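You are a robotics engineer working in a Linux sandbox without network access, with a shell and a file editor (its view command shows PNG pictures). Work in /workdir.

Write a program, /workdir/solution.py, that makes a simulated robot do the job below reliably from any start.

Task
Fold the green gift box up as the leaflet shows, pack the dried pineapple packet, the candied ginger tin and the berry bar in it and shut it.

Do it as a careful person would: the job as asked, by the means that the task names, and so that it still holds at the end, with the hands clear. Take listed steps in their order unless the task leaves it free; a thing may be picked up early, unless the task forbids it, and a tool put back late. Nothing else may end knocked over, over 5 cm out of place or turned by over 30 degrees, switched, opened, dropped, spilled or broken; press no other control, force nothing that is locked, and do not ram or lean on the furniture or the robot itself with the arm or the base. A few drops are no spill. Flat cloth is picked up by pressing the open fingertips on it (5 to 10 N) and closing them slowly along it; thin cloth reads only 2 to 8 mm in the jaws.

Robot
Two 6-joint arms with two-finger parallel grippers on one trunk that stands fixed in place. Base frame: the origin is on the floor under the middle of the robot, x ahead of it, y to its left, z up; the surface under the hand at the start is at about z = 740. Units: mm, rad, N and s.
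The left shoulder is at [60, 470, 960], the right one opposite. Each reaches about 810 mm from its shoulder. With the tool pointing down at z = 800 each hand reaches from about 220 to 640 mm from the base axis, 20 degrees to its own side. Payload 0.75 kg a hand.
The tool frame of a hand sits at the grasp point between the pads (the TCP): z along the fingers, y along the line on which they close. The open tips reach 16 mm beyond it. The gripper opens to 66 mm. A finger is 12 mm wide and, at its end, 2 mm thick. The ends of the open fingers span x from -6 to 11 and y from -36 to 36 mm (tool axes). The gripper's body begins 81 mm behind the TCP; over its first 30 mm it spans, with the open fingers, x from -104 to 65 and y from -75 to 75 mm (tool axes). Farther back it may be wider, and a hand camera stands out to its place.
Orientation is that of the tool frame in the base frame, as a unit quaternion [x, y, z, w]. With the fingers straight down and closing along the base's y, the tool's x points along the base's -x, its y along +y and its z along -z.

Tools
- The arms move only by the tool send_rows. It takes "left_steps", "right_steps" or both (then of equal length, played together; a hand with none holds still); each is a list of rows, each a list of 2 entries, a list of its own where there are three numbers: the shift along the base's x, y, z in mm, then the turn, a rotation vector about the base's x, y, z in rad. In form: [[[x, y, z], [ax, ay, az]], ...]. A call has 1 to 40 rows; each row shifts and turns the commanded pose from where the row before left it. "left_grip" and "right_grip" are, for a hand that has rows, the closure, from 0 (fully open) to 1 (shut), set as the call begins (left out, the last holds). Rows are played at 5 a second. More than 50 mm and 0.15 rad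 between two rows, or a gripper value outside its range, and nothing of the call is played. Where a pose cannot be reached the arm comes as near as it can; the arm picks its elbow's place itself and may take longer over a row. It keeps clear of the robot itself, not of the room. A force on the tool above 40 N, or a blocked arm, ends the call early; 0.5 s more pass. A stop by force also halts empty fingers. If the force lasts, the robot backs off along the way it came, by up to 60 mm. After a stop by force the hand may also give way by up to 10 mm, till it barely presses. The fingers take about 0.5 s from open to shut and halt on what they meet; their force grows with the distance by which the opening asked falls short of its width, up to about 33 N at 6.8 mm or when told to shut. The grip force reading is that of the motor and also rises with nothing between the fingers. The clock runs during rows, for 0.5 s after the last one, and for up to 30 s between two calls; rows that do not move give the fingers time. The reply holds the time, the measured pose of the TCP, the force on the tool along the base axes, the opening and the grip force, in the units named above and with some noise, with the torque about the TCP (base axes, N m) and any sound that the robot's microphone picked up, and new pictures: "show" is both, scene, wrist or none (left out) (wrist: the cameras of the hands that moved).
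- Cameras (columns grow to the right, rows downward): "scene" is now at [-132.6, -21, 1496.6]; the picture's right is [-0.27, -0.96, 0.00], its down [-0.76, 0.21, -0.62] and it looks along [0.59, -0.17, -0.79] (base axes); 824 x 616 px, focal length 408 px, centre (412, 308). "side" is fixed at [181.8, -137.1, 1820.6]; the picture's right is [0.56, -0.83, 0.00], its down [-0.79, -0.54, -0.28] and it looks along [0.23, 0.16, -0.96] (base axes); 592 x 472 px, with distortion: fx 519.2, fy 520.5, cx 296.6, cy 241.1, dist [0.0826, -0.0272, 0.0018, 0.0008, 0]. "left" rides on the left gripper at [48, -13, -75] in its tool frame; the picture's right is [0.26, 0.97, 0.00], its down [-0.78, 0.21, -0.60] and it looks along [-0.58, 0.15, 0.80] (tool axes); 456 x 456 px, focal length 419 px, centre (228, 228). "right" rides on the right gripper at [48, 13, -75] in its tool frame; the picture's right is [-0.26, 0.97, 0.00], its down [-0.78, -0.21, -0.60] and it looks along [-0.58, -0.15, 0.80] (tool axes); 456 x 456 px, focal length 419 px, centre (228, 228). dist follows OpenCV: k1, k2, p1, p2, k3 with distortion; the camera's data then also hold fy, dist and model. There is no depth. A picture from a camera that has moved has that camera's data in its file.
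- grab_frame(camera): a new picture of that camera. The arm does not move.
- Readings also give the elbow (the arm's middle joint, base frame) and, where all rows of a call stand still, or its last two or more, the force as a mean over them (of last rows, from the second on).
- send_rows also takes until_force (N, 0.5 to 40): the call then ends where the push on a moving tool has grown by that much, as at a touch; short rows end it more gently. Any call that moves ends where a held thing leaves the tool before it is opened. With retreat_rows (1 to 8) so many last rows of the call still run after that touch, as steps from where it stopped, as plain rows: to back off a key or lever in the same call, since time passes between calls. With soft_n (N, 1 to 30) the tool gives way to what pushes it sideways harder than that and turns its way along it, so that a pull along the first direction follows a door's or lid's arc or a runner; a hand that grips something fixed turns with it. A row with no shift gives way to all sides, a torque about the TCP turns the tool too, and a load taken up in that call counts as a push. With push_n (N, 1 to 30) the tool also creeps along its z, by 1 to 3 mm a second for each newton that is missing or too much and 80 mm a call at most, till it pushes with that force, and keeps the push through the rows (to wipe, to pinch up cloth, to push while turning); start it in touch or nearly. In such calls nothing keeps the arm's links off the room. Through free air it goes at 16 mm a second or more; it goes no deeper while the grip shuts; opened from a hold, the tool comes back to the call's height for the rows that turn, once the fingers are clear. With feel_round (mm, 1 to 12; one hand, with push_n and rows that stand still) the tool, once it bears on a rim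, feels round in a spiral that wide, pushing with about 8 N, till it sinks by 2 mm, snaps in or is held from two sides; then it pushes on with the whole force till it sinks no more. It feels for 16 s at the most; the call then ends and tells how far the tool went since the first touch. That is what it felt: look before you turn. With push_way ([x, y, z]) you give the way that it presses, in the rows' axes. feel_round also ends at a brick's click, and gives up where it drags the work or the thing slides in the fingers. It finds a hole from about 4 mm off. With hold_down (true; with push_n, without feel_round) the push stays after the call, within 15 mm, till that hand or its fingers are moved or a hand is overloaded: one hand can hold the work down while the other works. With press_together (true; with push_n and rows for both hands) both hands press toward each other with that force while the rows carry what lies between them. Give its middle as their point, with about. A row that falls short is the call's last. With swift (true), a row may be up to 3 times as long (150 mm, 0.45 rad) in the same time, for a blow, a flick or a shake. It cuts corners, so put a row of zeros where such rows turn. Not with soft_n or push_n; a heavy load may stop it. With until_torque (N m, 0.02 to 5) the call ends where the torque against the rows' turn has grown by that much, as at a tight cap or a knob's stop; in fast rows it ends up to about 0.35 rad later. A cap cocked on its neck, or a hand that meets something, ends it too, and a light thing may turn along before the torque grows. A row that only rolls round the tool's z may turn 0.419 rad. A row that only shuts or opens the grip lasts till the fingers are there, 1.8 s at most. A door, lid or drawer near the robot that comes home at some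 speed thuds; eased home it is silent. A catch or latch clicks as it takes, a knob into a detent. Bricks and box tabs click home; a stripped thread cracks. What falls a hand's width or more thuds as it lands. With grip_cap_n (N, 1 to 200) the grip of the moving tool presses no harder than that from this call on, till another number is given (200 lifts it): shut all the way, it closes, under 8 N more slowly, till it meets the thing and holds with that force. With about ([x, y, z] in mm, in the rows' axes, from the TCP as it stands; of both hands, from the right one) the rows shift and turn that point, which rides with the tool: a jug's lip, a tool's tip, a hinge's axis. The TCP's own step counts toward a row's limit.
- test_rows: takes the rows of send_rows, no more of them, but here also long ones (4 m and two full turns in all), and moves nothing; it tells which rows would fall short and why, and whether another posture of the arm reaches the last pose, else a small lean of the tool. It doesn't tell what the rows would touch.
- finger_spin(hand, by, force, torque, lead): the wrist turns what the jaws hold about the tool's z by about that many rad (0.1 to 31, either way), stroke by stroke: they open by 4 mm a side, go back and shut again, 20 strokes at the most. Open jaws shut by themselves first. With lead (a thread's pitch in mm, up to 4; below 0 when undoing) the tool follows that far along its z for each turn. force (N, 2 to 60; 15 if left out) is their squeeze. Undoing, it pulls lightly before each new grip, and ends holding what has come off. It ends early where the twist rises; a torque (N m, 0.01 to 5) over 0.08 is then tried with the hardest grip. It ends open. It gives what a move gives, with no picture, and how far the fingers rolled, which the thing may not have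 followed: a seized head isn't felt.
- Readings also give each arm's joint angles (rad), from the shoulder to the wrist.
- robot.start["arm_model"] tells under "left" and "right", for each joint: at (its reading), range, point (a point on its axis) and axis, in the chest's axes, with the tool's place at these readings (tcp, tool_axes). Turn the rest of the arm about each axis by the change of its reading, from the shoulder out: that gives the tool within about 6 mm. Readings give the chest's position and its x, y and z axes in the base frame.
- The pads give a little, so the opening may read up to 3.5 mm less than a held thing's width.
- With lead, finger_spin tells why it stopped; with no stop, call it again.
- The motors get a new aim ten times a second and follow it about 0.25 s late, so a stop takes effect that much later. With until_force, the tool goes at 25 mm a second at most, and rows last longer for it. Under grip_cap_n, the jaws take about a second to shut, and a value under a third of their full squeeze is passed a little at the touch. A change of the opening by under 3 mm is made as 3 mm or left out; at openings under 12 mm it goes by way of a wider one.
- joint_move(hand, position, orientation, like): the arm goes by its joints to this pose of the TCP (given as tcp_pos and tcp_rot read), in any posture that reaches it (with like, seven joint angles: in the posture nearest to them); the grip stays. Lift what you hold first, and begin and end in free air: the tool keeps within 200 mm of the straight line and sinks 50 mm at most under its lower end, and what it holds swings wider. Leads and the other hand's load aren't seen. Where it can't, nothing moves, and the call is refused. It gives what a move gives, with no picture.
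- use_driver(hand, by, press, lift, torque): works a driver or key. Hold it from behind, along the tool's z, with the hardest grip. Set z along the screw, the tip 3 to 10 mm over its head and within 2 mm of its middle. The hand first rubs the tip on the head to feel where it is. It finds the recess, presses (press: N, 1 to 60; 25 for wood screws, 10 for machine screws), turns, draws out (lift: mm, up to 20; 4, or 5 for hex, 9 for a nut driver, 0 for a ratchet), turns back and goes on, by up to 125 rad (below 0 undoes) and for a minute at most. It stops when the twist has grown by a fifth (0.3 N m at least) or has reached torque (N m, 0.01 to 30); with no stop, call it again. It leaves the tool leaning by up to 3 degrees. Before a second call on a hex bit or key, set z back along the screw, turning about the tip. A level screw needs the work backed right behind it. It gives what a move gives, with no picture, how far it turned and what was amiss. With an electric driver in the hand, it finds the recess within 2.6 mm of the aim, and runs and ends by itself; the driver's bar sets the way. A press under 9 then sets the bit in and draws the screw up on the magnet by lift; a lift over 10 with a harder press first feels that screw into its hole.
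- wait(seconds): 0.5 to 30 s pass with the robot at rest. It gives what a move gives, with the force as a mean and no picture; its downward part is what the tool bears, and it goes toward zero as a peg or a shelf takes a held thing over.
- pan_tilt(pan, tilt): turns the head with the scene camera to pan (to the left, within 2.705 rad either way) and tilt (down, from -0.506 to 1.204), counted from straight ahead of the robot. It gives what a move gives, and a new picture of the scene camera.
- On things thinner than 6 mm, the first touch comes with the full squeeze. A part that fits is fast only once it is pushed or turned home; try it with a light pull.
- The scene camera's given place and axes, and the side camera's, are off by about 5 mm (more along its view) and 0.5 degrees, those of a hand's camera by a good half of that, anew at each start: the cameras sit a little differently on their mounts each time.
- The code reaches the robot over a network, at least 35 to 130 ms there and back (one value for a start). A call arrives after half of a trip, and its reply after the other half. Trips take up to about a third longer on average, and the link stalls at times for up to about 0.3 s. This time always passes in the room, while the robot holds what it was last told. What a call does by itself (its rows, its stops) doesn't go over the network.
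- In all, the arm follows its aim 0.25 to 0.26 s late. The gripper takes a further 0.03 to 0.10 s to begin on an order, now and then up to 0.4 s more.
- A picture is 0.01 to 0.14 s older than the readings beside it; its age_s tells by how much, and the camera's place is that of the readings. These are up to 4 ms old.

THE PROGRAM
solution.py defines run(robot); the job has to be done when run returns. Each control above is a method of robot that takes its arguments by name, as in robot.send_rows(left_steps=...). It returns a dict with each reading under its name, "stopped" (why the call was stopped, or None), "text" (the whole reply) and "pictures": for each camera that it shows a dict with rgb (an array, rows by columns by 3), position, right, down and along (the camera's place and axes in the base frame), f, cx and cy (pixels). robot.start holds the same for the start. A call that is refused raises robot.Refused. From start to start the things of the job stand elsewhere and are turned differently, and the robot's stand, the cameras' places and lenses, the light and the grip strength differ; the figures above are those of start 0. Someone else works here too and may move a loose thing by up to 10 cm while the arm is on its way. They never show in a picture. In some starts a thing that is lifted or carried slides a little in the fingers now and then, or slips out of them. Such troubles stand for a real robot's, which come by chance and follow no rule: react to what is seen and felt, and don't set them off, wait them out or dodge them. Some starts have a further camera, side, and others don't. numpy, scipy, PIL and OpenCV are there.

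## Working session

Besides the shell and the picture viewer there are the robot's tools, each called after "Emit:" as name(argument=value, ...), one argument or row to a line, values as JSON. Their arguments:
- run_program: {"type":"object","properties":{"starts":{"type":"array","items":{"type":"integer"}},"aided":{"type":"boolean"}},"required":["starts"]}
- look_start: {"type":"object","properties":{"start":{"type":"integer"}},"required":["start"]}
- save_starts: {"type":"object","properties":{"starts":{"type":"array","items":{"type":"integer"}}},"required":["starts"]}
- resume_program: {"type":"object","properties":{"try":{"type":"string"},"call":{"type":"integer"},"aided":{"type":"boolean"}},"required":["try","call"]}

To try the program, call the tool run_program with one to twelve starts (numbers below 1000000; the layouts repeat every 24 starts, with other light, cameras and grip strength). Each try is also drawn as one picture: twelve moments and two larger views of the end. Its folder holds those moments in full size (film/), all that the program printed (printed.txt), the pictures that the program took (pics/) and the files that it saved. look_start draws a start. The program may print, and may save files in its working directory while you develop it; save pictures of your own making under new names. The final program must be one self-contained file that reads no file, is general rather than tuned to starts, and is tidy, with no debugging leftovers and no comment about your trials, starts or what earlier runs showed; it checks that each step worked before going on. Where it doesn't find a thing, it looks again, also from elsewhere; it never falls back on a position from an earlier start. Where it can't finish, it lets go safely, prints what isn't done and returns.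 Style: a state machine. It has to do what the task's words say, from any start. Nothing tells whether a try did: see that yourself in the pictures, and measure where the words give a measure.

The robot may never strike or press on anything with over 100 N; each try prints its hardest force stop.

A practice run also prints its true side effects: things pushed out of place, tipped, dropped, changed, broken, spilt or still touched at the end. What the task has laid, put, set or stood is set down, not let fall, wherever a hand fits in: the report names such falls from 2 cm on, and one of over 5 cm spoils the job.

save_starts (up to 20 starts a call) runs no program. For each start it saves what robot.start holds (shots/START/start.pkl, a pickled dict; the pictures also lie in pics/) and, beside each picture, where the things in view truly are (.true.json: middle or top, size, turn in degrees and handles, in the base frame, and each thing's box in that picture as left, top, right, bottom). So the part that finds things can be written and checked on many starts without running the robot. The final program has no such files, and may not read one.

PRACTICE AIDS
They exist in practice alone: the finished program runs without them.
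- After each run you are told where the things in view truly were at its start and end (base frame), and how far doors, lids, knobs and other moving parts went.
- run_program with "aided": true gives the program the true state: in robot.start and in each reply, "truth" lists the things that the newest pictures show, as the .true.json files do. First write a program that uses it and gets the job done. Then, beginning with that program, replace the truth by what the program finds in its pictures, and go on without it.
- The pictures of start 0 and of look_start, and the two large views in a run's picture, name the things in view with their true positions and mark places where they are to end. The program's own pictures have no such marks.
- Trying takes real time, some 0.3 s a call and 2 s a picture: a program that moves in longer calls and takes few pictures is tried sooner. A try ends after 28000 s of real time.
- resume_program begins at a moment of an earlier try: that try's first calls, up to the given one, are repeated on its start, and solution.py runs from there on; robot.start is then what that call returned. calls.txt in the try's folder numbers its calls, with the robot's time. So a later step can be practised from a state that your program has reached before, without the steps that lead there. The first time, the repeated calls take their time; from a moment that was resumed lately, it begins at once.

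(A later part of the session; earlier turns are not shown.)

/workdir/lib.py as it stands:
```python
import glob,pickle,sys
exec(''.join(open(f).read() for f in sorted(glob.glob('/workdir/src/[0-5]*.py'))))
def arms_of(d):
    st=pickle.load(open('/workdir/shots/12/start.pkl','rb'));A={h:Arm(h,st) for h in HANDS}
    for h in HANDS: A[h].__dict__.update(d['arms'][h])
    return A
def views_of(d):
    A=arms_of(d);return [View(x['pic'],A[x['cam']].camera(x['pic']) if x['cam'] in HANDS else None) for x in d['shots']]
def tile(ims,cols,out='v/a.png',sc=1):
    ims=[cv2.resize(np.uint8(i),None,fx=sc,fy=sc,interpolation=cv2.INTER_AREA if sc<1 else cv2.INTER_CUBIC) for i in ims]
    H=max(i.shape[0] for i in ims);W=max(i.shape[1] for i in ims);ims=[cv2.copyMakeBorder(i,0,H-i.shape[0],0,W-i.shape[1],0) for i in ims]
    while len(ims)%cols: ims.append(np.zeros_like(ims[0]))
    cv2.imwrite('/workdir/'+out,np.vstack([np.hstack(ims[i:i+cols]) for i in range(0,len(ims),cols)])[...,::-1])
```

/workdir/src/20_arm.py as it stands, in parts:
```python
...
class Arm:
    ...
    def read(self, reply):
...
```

```bash
cd /workdir; ls runs/089_start29/pics | grep png | wc -l; ls runs/089_start29/pics | grep png | sort -n | awk -F_ '$1>395 && $1<475' | tr '\n' ' '; sed -n 419,432p runs/089_start29/calls.txt | cut -c1-60; grep -c grab_frame runs/089_start29/calls.txt;  ls runs/089_start29/pics | grep png | sort -n | tail -3
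```

```text
244
396_left.png 397_right.png 399_scene.png 435_scene.png 436_left.png 437_right.png 439_scene.png 453_scene.png 454_left.png 455_right.png 456_left.png 458_left.png 464_scene.png 465_left.png 474_scene.png 419 1064.8 s grab_frame
420 1072.2 s send_rows
421 1079.7 s send_rows
422 1079.8 s grab_frame
423 1081.7 s send_rows
424 1082.9 s send_rows
425 1086.3 s send_rows
426 1087.9 s send_rows
427 1091.8 s send_rows
428 1091.9 s grab_frame
429 1092.0 s grab_frame
430 1093.3 s send_rows
431 1094.7 s send_rows
432 1095.9 s send_rows
179
874_scene.png
875_left.png
876_right.png
```

```bash
cd /workdir; cat > /tmp/ih.py <<'E'
exec(open('/workdir/lib.py').read())
import os
ims=[]
for run in ('089_start29','089_start28','089_start26','089_start35'):
    F={f[:-4] for f in os.listdir('runs/%s/pics'%run) if f.endswith('png')}
    N=[n for n in range(300,900) if '%d_scene'%n in F and '%d_left'%(n+1) in F and '%d_right'%(n+2) not in F]
    print(run,N)
    for n in N[:2 if run[-2:] in('29','28') else 1]: ims.append(cv2.imread('runs/%s/pics/%d_left.png'%(run,n+1))[...,::-1])
tile(ims,3,sc=.7)
E
python3 /tmp/ih.py
```

```text
089_start29 [464, 486, 524, 549, 574, 614]
089_start28 [518, 543, 607]
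089_start26 [448, 471, 494]
089_start35 [497, 526, 553]
```

View /workdir/v/a.png

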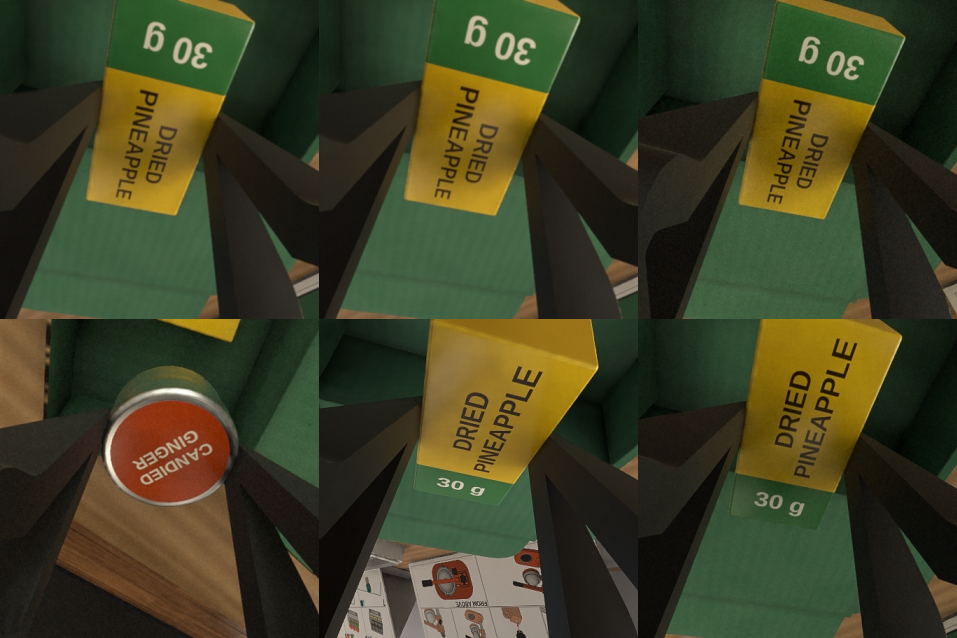

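```bash
cd /workdir; ls; wc -l src/*; cat mk.sh; cat src/50_job.py
```

```text
__pycache__
dbg.py
det.sh
dev
dry.py
dryall.sh
drymap.py
ds.py
ed.py
ev.py
f.sh
last.sh
lay.py
layouts.pkl
lib.py
log.sh
mk.sh
mont.py
mp.py
off.py
old_exp
pics
runs
shots
show.py
solution.py
src
src_old
start0
sum.py
t6.py
t7.py
t8.py
v
     7 src/00_dev.py
    75 src/10_geom.py
   325 src/20_arm.py
   271 src/30_flat.py
   147 src/32_things.py
   121 src/35_box.py
   221 src/37_fit.py
   128 src/40_plan.py
   164 src/42_look.py
   143 src/43_touch.py
   163 src/44_goods.py
   112 src/46_align.py
   269 src/47_fold.py
    96 src/48_pack.py
   104 src/49_lid.py
   190 src/50_job.py
   120 src/90_exp.py
  2656 total
#!/bin/bash
cd /workdir; cat src/[0-5]*.py src/90_exp.py - > solution.py; python3 -m py_compile solution.py


# ---------------------------------------------------------------- the state machine

class Job(Closer):
    """Each state looks at the work, then either does one step and stays, or passes on to the state it returns."""

    VISITS = 20  # to one state, before the job is given up

    def __init__(self, robot):
        super().__init__(robot)
        self.failed = False  # whether the last step failed

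    def astray(self, stage, distance, turn):
        """Whether the box is off its place for a stage. After a failed step, less is allowed."""
        miss, share = self.stage(stage) - self.box.place, 0.4 if self.failed else 1
        return np.linalg.norm(miss[:2]) > distance * share or abs(wrap(miss[2])) > turn * share * DEG

    def survey(self):
        """find the box, the goods and what else stands on the table"""
        for name in HANDS:
            self.synchronise(name)
        self.park(*HANDS)
        self.views = [self.see_blank()]
        matches = {name: find_good(self.views[0], name, (450, 50), 330) for name in SIZE}
        self.goods = {name: place for name, (score, place) in matches.items() if score > GOOD_SCORE}
        self.found = self.box.place, dict(self.goods)
        self.map_bench([])
        self.map_bench(self.calibrate_arm(LEFT) + self.calibrate_arm(RIGHT))
        self.map_bench([self.view_from_above(LEFT, spot) for spot in ((340, 330), (480, 330), (400, 170))])
        for name in SIZE:
            self.see_good(name)
        self.found = self.box.place, dict(self.goods)
        self.map_bench([])
        return self.align

    def align_step(self):
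        """Clear the way or drag the blank on. Tells whether there was anything to do."""
        legs = self.route() if self.astray("flat", 12, 3) else []
        if self.make_room([place for leg in legs for place in leg] or [self.box.place]):
            return True
        if legs:
            self.drag_blank(legs[0])
        return bool(legs)

    def align(self):
        """bring the flat box to the work place"""
        self.find_unsure()
        self.park(*HANDS)
        self.see_blank()
        if self.align_step():
            return self.align
        for name in HANDS:
            self.calibrate_arm(name)
        return self.front_and_back

    def front_and_back(self):
        """fold the front and back walls up"""
        angles = self.look()
        if angles["front"] > 72 and angles["back"] > 62:
            return self.ears
        if angles["back"] < 40 and self.astray("flat", 25, 8):
            self.align_step()
        elif angles["back"] > 62:
            self.raise_front()
        elif angles[WING] < 17:
            self.scoop_wing()
        elif angles[WING] < 48:
            self.raise_wing()
        elif angles["front"] < 15:
            self.crease_front()
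        else:
            self.raise_back()
        return self.front_and_back

    def next_ear(self):
        """The first ear that is not folded in yet."""
        ears = [(name, wall) for name in (RIGHT, LEFT) for wall in ("back", "front")]
        return next((ear for ear in ears if self.box.angles["%s %s ear" % ear] < 74), None)

    def ears(self):
        """fold the four ears in"""
        self.look()
        if self.astray("walls", 22, 7):
            self.shift_by_front()
        elif self.next_ear():
            self.fold_ear(*self.next_ear())
        else:
            return self.sides
        return self.ears

    def stands(self, name):
        """Whether a side wall stays rolled over by itself."""
        angles = self.box.angles
        return angles[name + " outer"] > 78 and angles[name + " top"] + angles[name + " inner"] > 150

    def sides(self):
        """fold the side walls over the ears"""
        angles = self.look()
        self.locked &= {name for name in HANDS if self.stands(name)}
        name = next((name for name in (RIGHT, LEFT) if name not in self.locked), None)
        if name is None:
            return self.fill
        clicks = self.clicks
        if self.stands(name):
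            self.press_side(name)
            self.locked.add(name)
        elif self.astray("walls", 22, 7):
            self.shift_by_front()
        elif angles[name + " outer"] < 14:
            self.crease_side(name)
        else:
            self.fold_side(name)
        if self.clicks > clicks:
            self.locked.add(name)
        return self.sides

    def fill(self):
        """pack the goods"""
        self.look()
        self.see_packed()
        self.find_unsure()
        missing = [name for name in SIZE if name not in self.packed]
        if not missing and not self.misplaced():
            return self.lid
        if self.astray("fill", 20, 8):
            self.shift_by_wall("fill")
        elif self.misplaced():
            self.reseat(self.misplaced())
        else:
            self.pack(missing[0])
        return self.fill

    def lid(self):
        """fold the lid's flaps and shut the box"""
        angles = self.look()
        if angles["lid"] > 87:
            return self.finish
        if self.astray("lid", *((14, 6) if angles["tuck"] < 50 else (25, 9))):
            self.shift_by_wall("lid")
        elif angles["lid"] > 55:
            self.press_lid()
        elif angles["lid"] < -30:
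            self.raise_lid()
        elif angles["right wing"] < 79:
            self.fold_wing(RIGHT)
        elif angles["left wing"] < 79:
            self.fold_wing(LEFT)
        elif angles["tuck"] < 50:
            self.fold_tuck()
        else:
            self.shut_lid()
        return self.lid

    def finish(self):
        """see that the box stays shut"""
        self.dwell()
        angles = self.look()
        if angles["lid"] < 86:
            return self.lid
        if min(angles["left wing"], angles["right wing"], angles["tuck"]) < 70:
            print("Not done: a flap of the lid seems to be outside")
        else:
            print("Done: the box is folded, packed and shut")
        return None

    def free_hands(self):
        """Set down what is being carried, let go of the card and draw both hands back."""
        if self.in_hand:
            self.put_back()
        for name in HANDS:
            with contextlib.suppress(Failed):
                if self.arms[name].tip()[2] < TABLE + 200:
                    self.leave(name, 45, OPEN * (self.arms[name].gap > 0.35))

    def run(self):
        state, visits = self.survey, collections.Counter()
        while state is not None and visits[state] < self.VISITS:
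            visits[state] += 1
            try:
                state, self.failed = state(), False
            except Exception as trouble:
                print(f"Trouble while trying to {state.__doc__}: {trouble}")
                self.failed = True
                    self.free_hands()
        if state is not None:
                self.park(*HANDS)
            print("Not done: could not", state.__doc__)
```

```bash
cd /workdir; cat src/49_lid.py src/48_pack.py
```

```text
# ---------------------------------------------------------------- the lid

class Closer(Filler):
    """Folds the lid's flaps and shuts the box."""

    def raise_lid(self):
        """Swing the lid, which hangs out backward, upright with a finger behind it."""
        def behind(shape, off=0, x=60, force=0):
            angle = shape.angles["lid"]
            R = shape.tool(np.interp(angle, (-80, 0), (0, -5)), np.interp(angle, (-80, 0), (22, 28)))
            tip = shape.point(x, 170, -np.interp(angle, (-80, -40, 0), (19, 17, 8)) - off, "lid")
            return tip, R, force * shape.way(0, 0, 1, "lid")

        up = self.box.bending({"lid": 15}, step=8)
        down = up[-1].bending({"lid": -15}, step=8)
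        self.hold_wall(LEFT, 45, 8)
        self.reach(RIGHT, *behind(up[0], 6, 100)[:2], 0)
        self.stroke(RIGHT, [behind(up[0], 6, 80), behind(up[0], 6)] + [behind(shape, force=1.5) for shape in up], rest=4)
        self.stroke(RIGHT, [behind(shape) for shape in down] + [behind(down[-1], 5, x) for x in (80, 105)])
        self.box = self.box.bent({"lid": -11})
        self.leave(LEFT, 45)

    def bend_flap(self, name, panel, pinches, there, back):
        """Pinch a flap of the lid, take it through the keys there, let its crease set, and come back through the others."""
        there = self.box.bending(*there)
        back = there[-1].bending(*back)
        holder = self.swept(OTHER[name], [self.on_wall(self.box, OTHER[name], 45, 8)], 8)
        pinch = self.best_pinch(name, panel, pinches, there + back, holder)
        self.hold_wall(OTHER[name], 45, 8)
        self.take(name, self.box.pinch(panel, *pinch), 30)
        self.follow(name, panel, pinch, there)
        self.dwell(4)
        self.follow(name, panel, pinch, back)
        self.leave(name, 36)
        self.leave(OTHER[name], 45)

    def fold_wing(self, name):
        g, wing = SIGN[name], name + " wing"
        pinches = [(107.5 * g, 170, (-g * np.cos(pitch * DEG), -np.sin(pitch * DEG)), 0, flip)
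                   for pitch in (60, 70, 80, 90) for flip in (1, -1)]
        self.bend_flap(name, wing, pinches, [{"lid": 0}, {wing: 158}], [{wing: 92}])
        self.box = self.box.bent({"lid": -11, wing: 86})

    def fold_tuck(self):
        pinches = [(-42, 245, (slant, -1), 18, flip) for slant in (0, 0.15, 0.3, 0.5) for flip in (1, -1)]
        self.bend_flap(LEFT, "tuck", pinches, [{"lid": -10, "tuck": 30}, {"lid": -72, "tuck": 125}],
                       [{"lid": -45, "tuck": 85}, {"lid": -15, "tuck": 70}])

    def hold_rim(self, force=15, gap=6):
        """Press on the outer edge of the right wall, where the hand is clear of the closing lid."""
        R = self.box.tool(0, 45, 90)
        tip, load = self.box.point(85.5, 5, 51) + R[:, 2] * gap / 2, force * self.box.way(-0.36, 0, -1)
        self.reach(RIGHT, *backed((tip, R), 22), gap)
        self.confirm_box()
        self.slide(RIGHT, backed((tip, R), 6)[0])
        self.settle(RIGHT)
        self.stroke(RIGHT, [(tip, R, load * share) for share in (0, 0.3, 0.6, 1)], rest=2)

    def shut_lid(self, gap=38):
        """Bring the lid down with the tuck between the open fingers: one bends the tuck in, the other pushes the lid."""
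        def finger_at(point, side, elevation):
            R = rot(self.box.way(1, 0) * (90 - elevation) * DEG) @ self.box.tool(180, 78, 192)
            return point - side * R[:, 1] * np.sign(R[:, 1] @ self.box.way(0, -1)) * gap / 2, R

        def on_tuck(shape, off=0):
            lid, tuck = shape.angles["lid"], shape.angles["tuck"]
            elevation = min(180 - lid - np.arcsin(26 * np.sin(tuck * DEG) / gap) / DEG, np.interp(lid, (-10, 40), (70, 90)))
            load = (np.interp(lid, (10, 50, 70), (0, 1.5, 2.5)) * shape.way(0, 0, 1, "lid")
                    + np.interp(tuck, (80, 115), (0, 1.5)) * shape.way(0, 0, 1, "tuck"))
            return *finger_at(shape.point(0, 226.7, -1 - off, "tuck"), 1, elevation), load

        def on_lid(lid):
            y, elevation, force = (np.interp(lid, (75, 77, 81, 94), values)
                                   for values in ((161, 165, 177, 177), (72, 77, 85, 88), (2.5, 2.5, 3, 7)))
            shape = self.box.bent({"lid": lid})
            return *finger_at(shape.point(0, y, -1, "lid"), -1, elevation), force * shape.way(0, 0, 1, "lid")

        lid, tuck = self.box.angles["lid"], self.box.angles["tuck"]
        over = self.box.bending({"lid": max(lid, 25)}, {"lid": max(lid, 45), "tuck": tuck + 10}, {"lid": 50, "tuck": 95}, step=5)
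        inside = [self.box.bent({"lid": lid, "tuck": tuck}) for lid, tuck in
                  ((52, 106), (54, 117), (57, 117), (61, 117), (66, 117), (70, 115))]
        self.hold_rim()
        self.reach(LEFT, *on_tuck(self.box, 16)[:2], gap)
        self.stroke(LEFT, unloaded([on_tuck(self.box, 8)[:2]]))
        self.settle(LEFT)
        self.stroke(LEFT, [on_tuck(self.box, 3)] + [on_tuck(shape) for shape in over])
        self.track(LEFT, [on_tuck(shape) for shape in inside] + [on_lid(lid) for lid in (73, 75, 77, 79, 81, 85)])
        self.stroke(LEFT, [on_lid(lid) for lid in (88, 91, 94)], rest=4)
        self.box = self.box.bent({"lid": 91, "tuck": 88})
        self.lift_off(LEFT, 50)
        self.leave(RIGHT, 30, 14)

    def press_lid(self):
        """Push home a lid whose flaps are inside already."""
        R = self.box.tool(180, 78, 192)
        steps = [(shape.point(0, 180, -1, "lid"), R, 4 * shape.way(0, 0, 1, "lid"))
                 for shape in self.box.bending({"lid": 95}, step=4)]
        self.reach(LEFT, steps[0][0] + 25 * UP, R, 0)
        self.confirm_box()
        self.stroke(LEFT, steps, rest=4, until_force=20)
        self.box = self.box.bent({"lid": 91, "tuck": 88})
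        self.lift_off(LEFT, 50)


# ---------------------------------------------------------------- packing

PLAY = 6  # by which the jaws open in the box


class Filler(Folder):
    """Puts the goods into the open tray."""

    def slot(self, name):
        """Where one of the goods is to lie in the box: the packet near the middle, the others to either side of it.

        That leaves room for the fingers and for the lid's flaps."""
        across = to_table(SHAPE[PACKET], self.packed.get(PACKET, vec(4, 2, 0)))[:, 0]
        return vec({PACKET: 4, TIN: np.clip(across.max() + 26, 44, 52), BAR: np.clip(across.min() - 28, -45, -38)}[name], 2)

    def way_into_box(self, grasp, place):
        tip, R = on_good(grasp, self.in_box(place), TABLE + CARD)
        return [(tip + UP * height, R) for height in (68, 54, 40, 28, 18, 10, 5, 0)]

    def find_slot(self, name, grasps):
        """The first of the grasps with which one of the goods can be set down in its slot, and its place there."""
        arm, points = self.arms[LEFT], np.vstack([self.box.raised(), self.things(name)])
        for grasp, closing in itertools.product(grasps, (90, 270) if name == TIN else (0, 180)):
            place = np.r_[self.slot(name), closing * DEG - np.arctan2(grasp.axes[1, 1], grasp.axes[0, 1])]
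            goals = self.joints(LEFT, self.way_into_box(grasp, place))
            if goals is not None and abs(goals[0][5]) < 2.8:
                body, fingers = arm.clearance(goals[-1], SIZE[name][0] + PLAY, points)
                if min(body, arm.headroom(goals[-1])) > 6 and fingers > -4:
                    return grasp, place
        return None

    def pack(self, name):
        found = self.find_slot(name, self.free_grasps(name, self.see_good(name)))
        if found is None:
            self.draw_nearer(name)
        else:
            self.put_in(name, *found)

    def put_in(self, name, grasp, place):
        self.pick(name, grasp)
        self.reach(LEFT, *self.way_into_box(grasp, place)[0])
        self.check_held(name)
        self.confirm_box()
        down = self.way_into_box(self.grasp_seen(name, grasp), place)
        self.stroke(LEFT, unloaded(down[:1]))
        self.settle(LEFT)
        self.stroke(LEFT, unloaded(down[1:4]))
        self.settle(LEFT)
        self.stroke(LEFT, unloaded(down[4:]) + [(*down[-1], -1.5 * UP)])
        self.let_go(self.in_box(place), self.arms[LEFT].gap + PLAY)
        self.slide(LEFT, down[-1][0] + 60 * UP, step=12)

    def reseat(self, name):
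        """Take one of the goods up again in the box and set it down in its slot, if the jaws get at it."""
        place = self.in_box(self.packed[name])
        found = self.find_slot(name, self.free_grasps(name, place, -1))
        self.reseated[name] += 1
        if found is not None:
            self.goods[name] = place
            del self.packed[name]
            self.put_in(name, *found)

    def see_packed(self):
        """Look into the box from above and note which of the goods lie in it, and where."""
        names = set(self.packed) | {name for name in self.unsure
                                    if np.linalg.norm((self.goods.get(name, self.box.place) - self.box.place)[:2]) < 140}
        if not names & self.unsure:
            return
        self.park(RIGHT)
        view = self.view_from_above(LEFT, self.box.place)
        self.park(LEFT)
        found = {name: find_good(view, name, self.box.place, 75, TABLE + CARD) for name in names}
        self.unsure, self.packed = self.unsure | names, {}
        for name, (score, place) in sorted(found.items(), key=lambda item: -item[1][0]):
            local = np.r_[to_local(place[:2], self.box.place), place[2] - self.box.place[2]]
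            trace("  packed", name, score, local[:2], round(local[2] / DEG))
            free = all(outside(SHAPE[other], to_local(local[:2], own)) > 0 for other, own in self.packed.items())
            if score > GOOD_SCORE - 0.12 and free and (abs(to_table(SHAPE[name], local)) < (84, 55)).all():
                self.packed[name] = local
                self.goods.pop(name, None)
                self.unsure.remove(name)

    def misplaced(self):
        """One of the packed goods that lies where the lid's flaps have to go, on another, or in the slot of another."""
        for name in (name for name in (BAR, TIN, PACKET) if name in self.packed and self.reseated[name] < 2):
            rim = to_table(along_polygon(SHAPE[name], 6)[0], self.packed[name])
            room = [75.5 - abs(rim[:, 0]).max(), rim[:, 1].min() + 47]
            for other in set(SIZE) - {name}:
                needed = -4 if other in self.packed else 8 if other == BAR else 2
                place = self.packed.get(other, np.r_[self.slot(other), 0])
                room.append(outside(SHAPE[other], to_local(rim, place)).min() - needed)
            if min(room) < 0:
                return name
        return None
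```

```bash
cd /workdir; cat src/44_goods.py src/32_things.py src/40_plan.py
```

```text
# ---------------------------------------------------------------- picking and placing the goods

GRIP_HEIGHT = {PACKET: 16.0, TIN: 15.0, BAR: 11.0}  # of the finger ends over the bottom of what they hold
GENTLE_GRIP = 5


Grasp = collections.namedtuple("Grasp", "tip axes gap")  # the jaws on one of the goods, in its own frame, and their opening


def grasps_of(name):
    """The grasps for one of the goods, the widest and most upright first."""
    turns = range(0, 360, 15) if name == TIN else (90, 270)
    return [Grasp(UP * GRIP_HEIGHT[name], rz(turn * DEG) @ ry(lean * DEG) @ DOWN, SIZE[name][0] + play)
            for play, leans in ((18, (0, 12, -12, 24, -24, 35, -35)), (9, (0, 15, -15))) for lean in leans for turn in turns]


def on_good(grasp, place, base=TABLE):
    """A grasp's pose in the base frame when the thing lies at the place."""
    return np.r_[place[:2], base] + rz(place[2]) @ grasp.tip, rz(place[2]) @ grasp.axes


def way_in(pose, height):
    """Poses that come down on a grasp from a height: slanted as the fingers are, but no more than the reach allows."""
    tip, R = pose
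    return [(tip + unit(UP - R[:, 2]) * h, R) for h in np.linspace(height, 0, 2 + int(height / 14))]


class Packer(Toucher):
    """Moves the goods about with the left hand."""

    def grasp_room(self, pose, gap, points, height=40):
        """How far the hand stays from the points on its way down to a grasp; negative where it cannot get there."""
        arm, goals = self.arms[LEFT], self.joints(LEFT, way_in(pose, height))
        if goals is None or goals[0][2] < 0.56:
            return -1
        body, fingers = np.min([arm.clearance(q, gap, points) for q in (goals[0], goals[-1])], axis=0)
        return min(body - 6, fingers, arm.headroom(goals[-1]) - 6)

    def free_grasps(self, name, place, margin=4):
        points = self.obstacles(LEFT, without=name)
        points = points[points[:, 2] > TABLE + 4]
        return [grasp for grasp in grasps_of(name) if self.grasp_room(on_good(grasp, place), grasp.gap, points) > margin]

    def pick(self, name, grasp):
        """Take one of the goods off the table and lift it a little."""
        arm, place = self.arms[LEFT], self.goods[name]
        down = way_in(on_good(grasp, place), 40)
        self.unsure.add(name)
        self.reach(LEFT, *down[0], grasp.gap)
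        self.settle(LEFT, 1.5)
        score, seen = find_good(self.hand_view(LEFT), name, place, 20)
        if score < 0.4 or np.linalg.norm(seen[:2] - place[:2]) > 6:
            raise Failed(f"the {name} is not where it was")
        self.stroke(LEFT, unloaded(down))
        self.settle(LEFT, 1.5)
        self.grip(LEFT, 0, rest=8, grip_cap_n=GENTLE_GRIP)
        p, R = arm.pose()
        arm.carried, self.in_hand = (good_surface(name, place) - p) @ R, (name, grasp, self.goods.pop(name))
        self.check_held(name)
        self.stroke(LEFT, unloaded(down[::-1]))
        self.check_held(name)

    def check_held(self, name):
        if abs(self.arms[LEFT].gap - SIZE[name][0] + 1) > 5:
            raise Failed(f"the {name} is not in the jaws")

    def grasp_seen(self, name, grasp):
        """The grasp as the hand's camera shows it: what is carried may have slid in the jaws."""
        turn = self.arms[LEFT].pose()[1] @ grasp.axes.T
        bottom = self.arms[LEFT].tip() - turn @ grasp.tip
        score, seen = find_good(self.hand_view(LEFT), name, bottom, 22, bottom[2])
        slid = np.r_[seen[:2] - bottom[:2], 0] @ turn
        trace("  in hand", name, score, slid @ grasp.axes)
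        slid -= (slid @ grasp.axes[:, 1]) * grasp.axes[:, 1]
        return grasp._replace(tip=grasp.tip - slid) if score > 0.4 and np.linalg.norm(slid) > 3 else grasp

    def let_go(self, place, gap):
        """Open the jaws on what they carry, which is then about at the place."""
        self.goods[self.in_hand[0]] = place
        self.arms[LEFT].carried = self.in_hand = None
        self.grip(LEFT, gap, grip_cap_n=200)

    def set_down(self, name, grasp, place):
        self.check_held(name)
        self.reach(LEFT, *way_in(on_good(grasp, place), 40)[0])
        self.check_held(name)
        down = way_in(on_good(self.grasp_seen(name, grasp), place), 40)
        self.settle(LEFT, 1.5)
        self.stroke(LEFT, unloaded(down) + [(*down[-1], -1.5 * UP)])
        self.let_go(place, grasp.gap - 3)
        self.stroke(LEFT, unloaded(down[::-1]))

    def put_back(self):
        """Return what is being carried to where it lay, or else lower it on the spot. If it is gone, note where."""
        name, grasp, place = self.in_hand
        with contextlib.suppress(Failed):
            self.set_down(name, grasp, place)
        if self.in_hand:
            tip, gap = self.arms[LEFT].tip(), self.arms[LEFT].gap
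            with contextlib.suppress(Failed):
                if gap < SIZE[name][0] - 6:
                    self.slide(LEFT, tip + 50 * UP)
                else:
                    self.slide(LEFT, np.r_[tip[:2], TABLE + GRIP_HEIGHT[name]], until_force=6)
            self.let_go(np.r_[tip[:2], place[2]], gap + 8)

    def table_room(self, name, places):
        """How far one of the goods would lie, at each of the places, from the other things and the table's edge."""
        rims = np.array([to_table(along_polygon(SHAPE[name], 12)[0], place) for place in places])
        room = np.minimum(self.bench.room(rims), rims[..., 0] - self.bench.near_edge + 4)
        for other, place in self.goods.items():
            if other != name:
                room = np.minimum(room, outside(SHAPE[other], to_local(rims, place)))
        return rims, room.min(1)

    def find_parking(self, name, grasps, keep_clear, graze):
        """A grasp and a place for one of the goods, away from the points on the table that have to stay clear.

        With graze, and if there is no other place, it may lie so that the card brushes it."""
        points = self.obstacles(LEFT, without=name)
        places = np.array(list(itertools.product(range(236, 620, 8), range(0, 380, 8), np.arange(0, 360, 30) * DEG)))
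        places = places[(self.bench.room(places) > 18) & (keep_clear.query(places[:, :2])[0] > 16)]
        if not len(places):
            return None
        rims, room = self.table_room(name, places)
        distance = keep_clear.query(rims)[0]
        clear = distance.min(1) - 4 - 30 * (distance < 5).mean(1)
        cost = 0.25 * np.maximum(np.linalg.norm(places[:, :2] - SHOULDER[LEFT][:2], axis=1), 540)
        cost -= np.minimum(np.minimum(room + 4, clear), 26)
        for tried in self.spots_tried:
            cost += 12 * (np.linalg.norm(places[:, :2] - tried, axis=1) < 35)
        for spare, least in [(10, 10), (4, 4)] + [(4, -14)] * graze:
            for place in places[[k for k in np.argsort(cost) if room[k] + 4 > spare and clear[k] > least][:1000]]:
                for grasp in grasps[:6] + grasps[-2:]:
                    if self.grasp_room(on_good(grasp, place), grasp.gap, points, 75) > 0.7 * spare:
                        self.spots_tried.append(place[:2])
                        return grasp, place
        return None

    def draw_nearer(self, name):
        """Drag one of the goods with a fingertip to where the jaws can take it."""
        place = self.goods[name]
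        card = cKDTree(self.box.surface()[:, :2])
        self.map_bench([self.view_from_above(LEFT, place, turn) for turn in (-0.8, 0, 0.8)])
        self.park(*HANDS)
        for overlap, length, heading in itertools.product((0, 1), (35, 60, 90, 125, 160), range(60, 301, 20)):
            places = place + np.outer(np.linspace(0, length, 2 + length // 8), np.r_[rz(heading * DEG)[:2, 0], 0])
            rims, room = self.table_room(name, places)
            room = room if overlap else np.minimum(room, card.query(rims)[0].min(1) - 3)
            if room.min() < min(room[0] - 2, 10) or len(self.free_grasps(name, places[-1], 10)) < 2:
                continue
            behind = rz(heading * DEG)[:2, 0] * 0.35 * SIZE[name][2]  # so that it does not tip over
            path = [np.r_[place[:2] - behind, TABLE + SIZE[name][2]] for place in places]
            for hand in HANDS:
                poses = self.pressing_poses(hand, [path], self.obstacles(hand, without=name))
                if poses is not None:
                    self.unsure.add(name)
                    self.drag({hand: poses}, 4.5)
                    self.goods[name] = places[-1]
                    return self.park(hand)
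        raise Failed(f"the {name} is out of reach")


# ---------------------------------------------------------------- the goods and the bench

def rectangle(width, low, high):
    return np.array([(width / 2, low), (width / 2, high), (-width / 2, high), (-width / 2, low)])


def circle(diameter):
    return diameter / 2 * np.array([rz(a)[:2, 0] for a in np.arange(24) * np.pi / 12])


PACKET, TIN, BAR = "pineapple packet", "ginger tin", "berry bar"
SIZE = {PACKET: vec(36, 74, 26), TIN: vec(44, 44, 26), BAR: vec(30, 76, 20)}
SHAPE = {PACKET: rectangle(36, -37, 37), TIN: circle(44), BAR: rectangle(30, -38, 38)}
SIDE_COLOUR = {PACKET: (130, 100, 15), TIN: (110, 78, 48), BAR: (120, 28, 28)}
TOP_PATCHES = {
    PACKET: [(SHAPE[PACKET], (205, 170, 35)), (rectangle(36, 17, 37), (60, 130, 70))],
    TIN: [(SHAPE[TIN], (200, 190, 180)), (circle(38), (200, 70, 35)), (circle(22), (205, 110, 75))],
    BAR: [(SHAPE[BAR], (215, 200, 170)), (rectangle(28, -30, 30), (175, 40, 50)), (rectangle(8, -26, 26), (195, 115, 110))]}


def hues(rgb):
    """Colour features that light of another strength or cast only shifts."""
    level = np.log(np.float32(rgb) + 20)
    return np.stack([level[..., 0] - level[..., 1], level[..., 1] - level[..., 2], 0.7 * level[..., 1]], -1)


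def draw_good(name, yaw, foot, ground, glare, scale, half):
    """One of the goods as a map of its top's level shows it; foot is where its bottom then seems to be."""
    drawing = np.full((4 * half + 2, 4 * half + 2, 3), ground, np.uint8)
    layers = [(SHAPE[name], vec(*SIDE_COLOUR[name]), foot * depth) for depth in (1, 0.66, 0.33)]
    layers += [(shape, colour + glare * (235 - vec(*colour)), (0, 0)) for shape, colour in TOP_PATCHES[name]]
    for shape, colour, shift in layers:
        corners = to_table(shape, np.r_[shift, yaw]) * 2 / scale + 2 * half + 0.5
        cv2.fillPoly(drawing, [np.int32(np.round(corners * 16))],
                     (colour * (ground.max() / 160) ** 0.7).tolist(), cv2.LINE_AA, 4)
    return cv2.GaussianBlur(cv2.resize(drawing, (2 * half + 1,) * 2, interpolation=cv2.INTER_AREA), (0, 0), 0.8)


def match_good(view, name, middle, radius, scale, yaws, base):
    """Best score and place (x, y, yaw) of one of the goods, lying flat within the radius of the middle."""
    height = SIZE[name][2]
    half, reach = int((SIZE[name][1] / 2 + 10) / scale), int((radius + SIZE[name][1] / 2 + 10) / scale)
    top = view.from_above(view.image, middle - reach * scale, (2 * reach + 1,) * 2, scale, base + height)
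    seen = (top.max(2) > 60) | (np.ptp(top, axis=2) > 20)
    best = 0.0, np.r_[middle, 0]
    if seen.mean() < 0.05:
        return best
    ground = np.median(top[seen], axis=0)
    top[~seen] = ground
    noise = np.random.default_rng(0).normal(0, 0.04, top.shape).astype(np.float32)
    features, foot = hues(top) + noise, (view.at[:2] - middle) * height / (view.at[2] - base)
    for yaw in [0.0] if name == TIN else yaws:
        for glare in (0, 0.35):
            drawing = hues(draw_good(name, yaw, foot, ground, glare, scale, half))
            _, score, _, where = cv2.minMaxLoc(cv2.matchTemplate(features, drawing, cv2.TM_CCOEFF_NORMED))
            if score > best[0]:
                best = score, np.r_[middle + (np.array(where) + half - reach) * scale, yaw]
    return best


def find_good(view, name, middle, radius, base=TABLE):
    """Search for one of the goods, first coarsely, then finely. Gives the score and the place."""
    _, place = match_good(view, name, np.array(middle[:2], float), radius, 2.5, np.arange(0, 360, 15) * DEG, base)
    _, place = match_good(view, name, place[:2], 20, 2.0, np.arange(0, 360, 10) * DEG, base)
    return match_good(view, name, place[:2], 5, 0.8, place[2] + np.arange(-9, 10, 1.5) * DEG, base)


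def good_surface(name, place, base=TABLE):
    outline = to_table(along_polygon(SHAPE[name], 5)[0], place)
    rings = [(outline, z) for z in np.linspace(0, SIZE[name][2], 4)] + [((outline + place[:2]) / 2, SIZE[name][2])]
    return np.vstack([np.column_stack([ring, np.full(len(ring), base + z)]) for ring, z in rings])


# The wooden parts holder with its steel posts, which mirror the table: blocks counted from its purple marker.
HOLDER_BLOCKS = np.array([[(-115, -50, 0), (85, 50, 24)], [(45, -50, 0), (85, 50, 36)], [(-102, -12, 0), (2, 12, 58)],
                          [(59, -34, 0), (73, -20, 180)], [(59, 20, 0), (73, 34, 180)]], float)


class Bench:
    """The heights of what stands on the table, carved out of views of the bare wood; the scene view comes first."""

    CELL, CORNER, CELLS = 6.0, vec(170, -660), (100, 205)
    LEVELS = np.arange(4, 90, 8.0)

    def __init__(self, views, blank, goods):
        x, y = np.meshgrid(*(self.CORNER[k] + self.CELL * np.arange(self.CELLS[k]) for k in (0, 1)))
        self.cells = np.dstack([x, y])
        solid = np.ones((len(self.LEVELS),) + x.shape, bool)
        for view in views:
            bare = view.bare_mask(blank)
            for level, z in zip(solid, self.LEVELS):
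                level &= self.mapped(view, bare, z) < 128
        profile = np.log(np.median(self.mapped(views[0], views[0].image[..., 0], 0)[40:180], axis=0) + 10)
        self.near_edge = x[0, 1 + np.argmax(profile[2:40] - profile[:38])]
        solid &= x > self.near_edge + 2 * self.CELL
        from_goods = np.min([x + 999] + [outside(SHAPE[name], to_local(self.cells, place)) for name, place in goods.items()], axis=0)
        solid &= from_goods > 14
        solid[3:] &= np.cumprod(solid[3:], axis=0) > 0
        self.height = (solid * (self.LEVELS[:, None, None] + 6)).max(0)
        self.height = cv2.morphologyEx(self.height, cv2.MORPH_OPEN, np.ones((3, 3)))
        self.height[(self.height > 0) & (from_goods > 36) & self.red_cells(views)] = self.LEVELS[-1] + 6
        self.holder = self.find_holder(views)
        for low, high in HOLDER_BLOCKS if self.holder is not None else []:
            local = to_local(self.cells, self.holder)
            inside = ((local > low[:2] - 3) & (local < high[:2] + 3)).all(2)
            self.height[inside] = np.maximum(self.height[inside], high[2])
        taken = np.uint8(self.height == 0)
        self.free = self.CELL * (cv2.distanceTransform(taken, cv2.DIST_L2, 5) - 0.5)
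        lowest = cv2.erode(self.height, np.ones((3, 3)))
        sparse = np.indices(x.shape).sum(0) % 2 == 0
        self.points = np.vstack([
            np.column_stack([x[shown], y[shown], TABLE + np.minimum(z, self.height[shown])])
            for z in np.arange(10, 210, 12) for shown in [(self.height > z - 12) & (self.height > 0) & (lowest <= z) & sparse]])

    def mapped(self, view, image, z):
        return view.from_above(image, self.CORNER, self.CELLS, self.CELL, TABLE + z)

    def steep(self, view):
        """The cells that a view looks down on."""
        return np.linalg.norm(self.cells - view.at[:2], axis=2) < 1.3 * (view.at[2] - TABLE)

    def red_cells(self, views):
        """Where the red float stands. Its stem is too thin to be carved, so all of it counts as tall."""
        votes = sum(self.steep(view) * self.mapped(view, np.float32(view.greenness < -0.36), 12) for view in views)
        return cv2.dilate(np.uint8(votes > 1.5), np.ones((3, 3))) > 0

    def find_holder(self, views):
        """Place of the holder's purple marker, with x pointing away from its green and yellow ones; or None."""
        votes = 0
        for view in views:
            red, green, blue = np.moveaxis(view.image / (view.image.sum(2, keepdims=True) + 30), 2, 0)
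            shades = np.dstack([np.minimum(red, blue) - green - 0.01, green - red, np.minimum(green - 2.2 * blue, green - 0.7 * red)])
            votes += (view.from_above(shades.clip(0, 0.06), self.CORNER, 3 * np.array(self.CELLS), 2, TABLE + 46)
                      * np.kron(self.steep(view), np.ones((3, 3)))[..., None])
        purple, green, yellow = np.moveaxis(cv2.GaussianBlur(votes, (0, 0), 3), 2, 0)
        v, u = np.unravel_index(np.argsort(purple, axis=None)[-1500:], purple.shape)
        spots, yaws = np.column_stack([u, v])[:, None], np.arange(0, 360, 2) * DEG
        back = -np.column_stack([np.cos(yaws), np.sin(yaws)])
        row = sample(purple, spots) ** 2 * sample(green, spots + 25 * back).clip(0, 0.12) * sample(yellow, spots + 50 * back)
        spot, yaw = np.unravel_index(np.argmax(row), row.shape)
        return np.r_[self.CORNER + 2 * spots[spot, 0], yaws[yaw]] if row.max() ** 0.25 > 0.006 else None

    def room(self, points):
        """How far points of the table's top lie from the nearest thing on it."""
        return sample(self.free, (np.asarray(points)[..., :2] - self.CORNER) / self.CELL)


# ---------------------------------------------------------------- ways through free air

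JOINT_STEP = vec(0.05, 0.05, 0.06, 0.12, 0.1, 0.13)


class Planner(Mover):
    """Takes a hand from place to place without touching the box, the things or the other arm."""

    def __init__(self, robot):
        super().__init__(robot)
        self.box = None
        self.bench = None
        self.goods = {}   # places of the goods that lie on the table
        self.packed = {}  # places, in the box's frame, of those that lie in the box
        self.unsure = set()  # the goods that have to be looked for again
        self.spots_tried = []  # where goods were to be put aside
        self.reseated = collections.Counter()  # how often each has been moved in the box
        self.in_hand = None  # name, grasp and former place of the one that is being carried

    def things(self, without=None):
        """Points on everything on the table but the box."""
        points = [np.zeros((0, 3)) if self.bench is None else self.bench.points]
        return np.vstack(points + [good_surface(name, place) for name, place in self.goods.items() if name != without])

    def obstacles(self, name, without=None):
        card = [] if self.box is None else [self.box.surface()]
        card += [good_surface(good, self.in_box(place), TABLE + CARD) for good, place in self.packed.items() if good != without]
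        return np.vstack([self.arms[OTHER[name]].surface(), self.things(without)] + card)

    def in_box(self, place):
        """A place in the box's frame as a place on the table."""
        return np.r_[to_table(place[:2], self.box.place), place[2] + self.box.place[2]]

    def room(self, name, q, gap, points):
        """How far the hand, and what it carries, stay from the points, the table and the robot."""
        arm = self.arms[name]
        room = min(*arm.clearance(q, gap, points), arm.headroom(q), arm.tip(q)[2] - TABLE)
        if arm.carried is not None:
            p, R = arm.pose(q)
            carried, near = p + arm.carried @ R.T, points[abs(points - p).max(1) < 100]
            room = min(room, carried[:, 2].min() - TABLE, cdist(carried, near).min(initial=60))
        return room

    def parked(self, name):
        """Joint angles at which a hand is out of the way and its camera looks at the work place."""
        arm = self.arms[name]
        eye, (at, axes) = vec(290, 350 * arm.side - 15, 1070), arm.camera_in_tool()
        R = tool_frame(vec(430, -15 - 70 * arm.side, TABLE + 20) - eye, UP) @ axes.T
        return arm.solve(eye - R @ at, R)

    def park(self, *names):
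        for name in names:
            self.travel(name, self.parked(name))

    def detours(self, name, q):
        """Joint angles near q, with the hand raised or drawn back."""
        arm = self.arms[name]
        p, R = arm.pose(q)
        home = unit((SHOULDER[name] - p) * (1, 1, 0))
        shifts = [way * length for way in (UP, -R[:, 2], unit(UP + home), unit(UP - (1, 0, 0)))
                  for length in (35, 80, 140, 210)]
        return [q] + [near for near in (arm.solve(p + shift, R) for shift in shifts) if near is not None]

    def travel(self, name, target, gap=None, margin=20, **options):
        """Swing to the joint angles by the shortest of some ways that keep clear of everything."""
        arm, points = self.arms[name], self.obstacles(name)
        if abs(target - arm.goal).max() < 1e-6 and (gap is None or abs(gap - arm.gap) < 2):
            return
        widest = max(arm.gap, gap or 0)
        ends = [(arm.tip(q), self.room(name, q, widest, points)) for q in (arm.goal, target)]
        known = {}

        def free(a, b):
            key = a.tobytes(), b.tobytes()
            if key not in known:
                count = 1 + int(2.5 * max(abs(b - a) / JOINT_STEP))
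                steps = (a + (b - a) * t for t in np.random.default_rng(0).permutation(np.linspace(0, 1, count + 1)))
                known[key] = all(self.room(name, q, widest, points) > min(
                    [margin] + [room - 2 + 0.1 * np.linalg.norm(arm.tip(q) - tip) for tip, room in ends]) for q in steps)
            return known[key]

        middles = [], [self.parked(name)], [arm.solve(vec(330, 180 * arm.side, 1000), DOWN)]
        ways = [[arm.goal, a] + middle + [b, target] for a in self.detours(name, arm.goal)
                for b in self.detours(name, target) for middle in middles]
        for way in sorted(ways, key=lambda way: np.linalg.norm(np.diff(way, axis=0) / JOINT_STEP, axis=1).sum()):
            if all(free(way[k], way[k + 1]) for k in [0, -2] + list(range(1, len(way) - 2))):
                goals = [a + (b - a) * t for a, b in zip(way, way[1:])
                         for t in np.linspace(0, 1, 1 + int(np.ceil(max(abs(b - a) / JOINT_STEP))))[1:]] + [target]
                arm.trim = np.zeros(6)
                return self.play({name: goals}, None if gap is None else {name: gap},
                                 loads={name: [ZERO] * len(goals)}, **options)
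        raise Failed(f"the {name} hand finds no free way to {np.round(arm.tip(target))}")

    def joints(self, name, poses):
        """Joint goals for a chain of poses (tip, axes), or None where the arm cannot follow it."""
        goals = []
        for tip, R, *_ in poses:
            q = self.arms[name].solve(*at_tip(tip, R))
            if q is None or goals and abs(q - goals[-1]).max() > 0.9:
                return None
            goals.append(q)
        return goals

    def reach(self, name, tip, R, gap=None, **options):
        q = self.arms[name].solve(*at_tip(tip, R))
        if q is None:
            raise Failed(f"the {name} hand does not reach {np.round(tip)}")
        self.travel(name, q, gap, **options)

    def now(self, name):
        """Where the finger ends are meant to be, and the tool's axes."""
        arm = self.arms[name]
        return arm.tip(arm.goal), arm.pose(arm.goal)[1]

    def slide(self, name, *tips, **options):
        """Move the finger ends along straight lines without turning the hand."""
        R = self.now(name)[1]
        self.go(name, *[at_tip(tip, R) for tip in tips], **options)

    def stroke(self, name, steps, gap=None, **options):
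        """Move through steps (tip, axes, force with which the finger ends push)."""
        goals = self.joints(name, [self.now(name)] + steps)
        if goals is None:
            raise Failed(f"the {name} arm cannot follow a stroke to {np.round(steps[-1][0])}")
        self.play({name: goals[1:]}, None if gap is None else {name: gap},
                  loads={name: [load for _, _, load in steps]}, **options)
```

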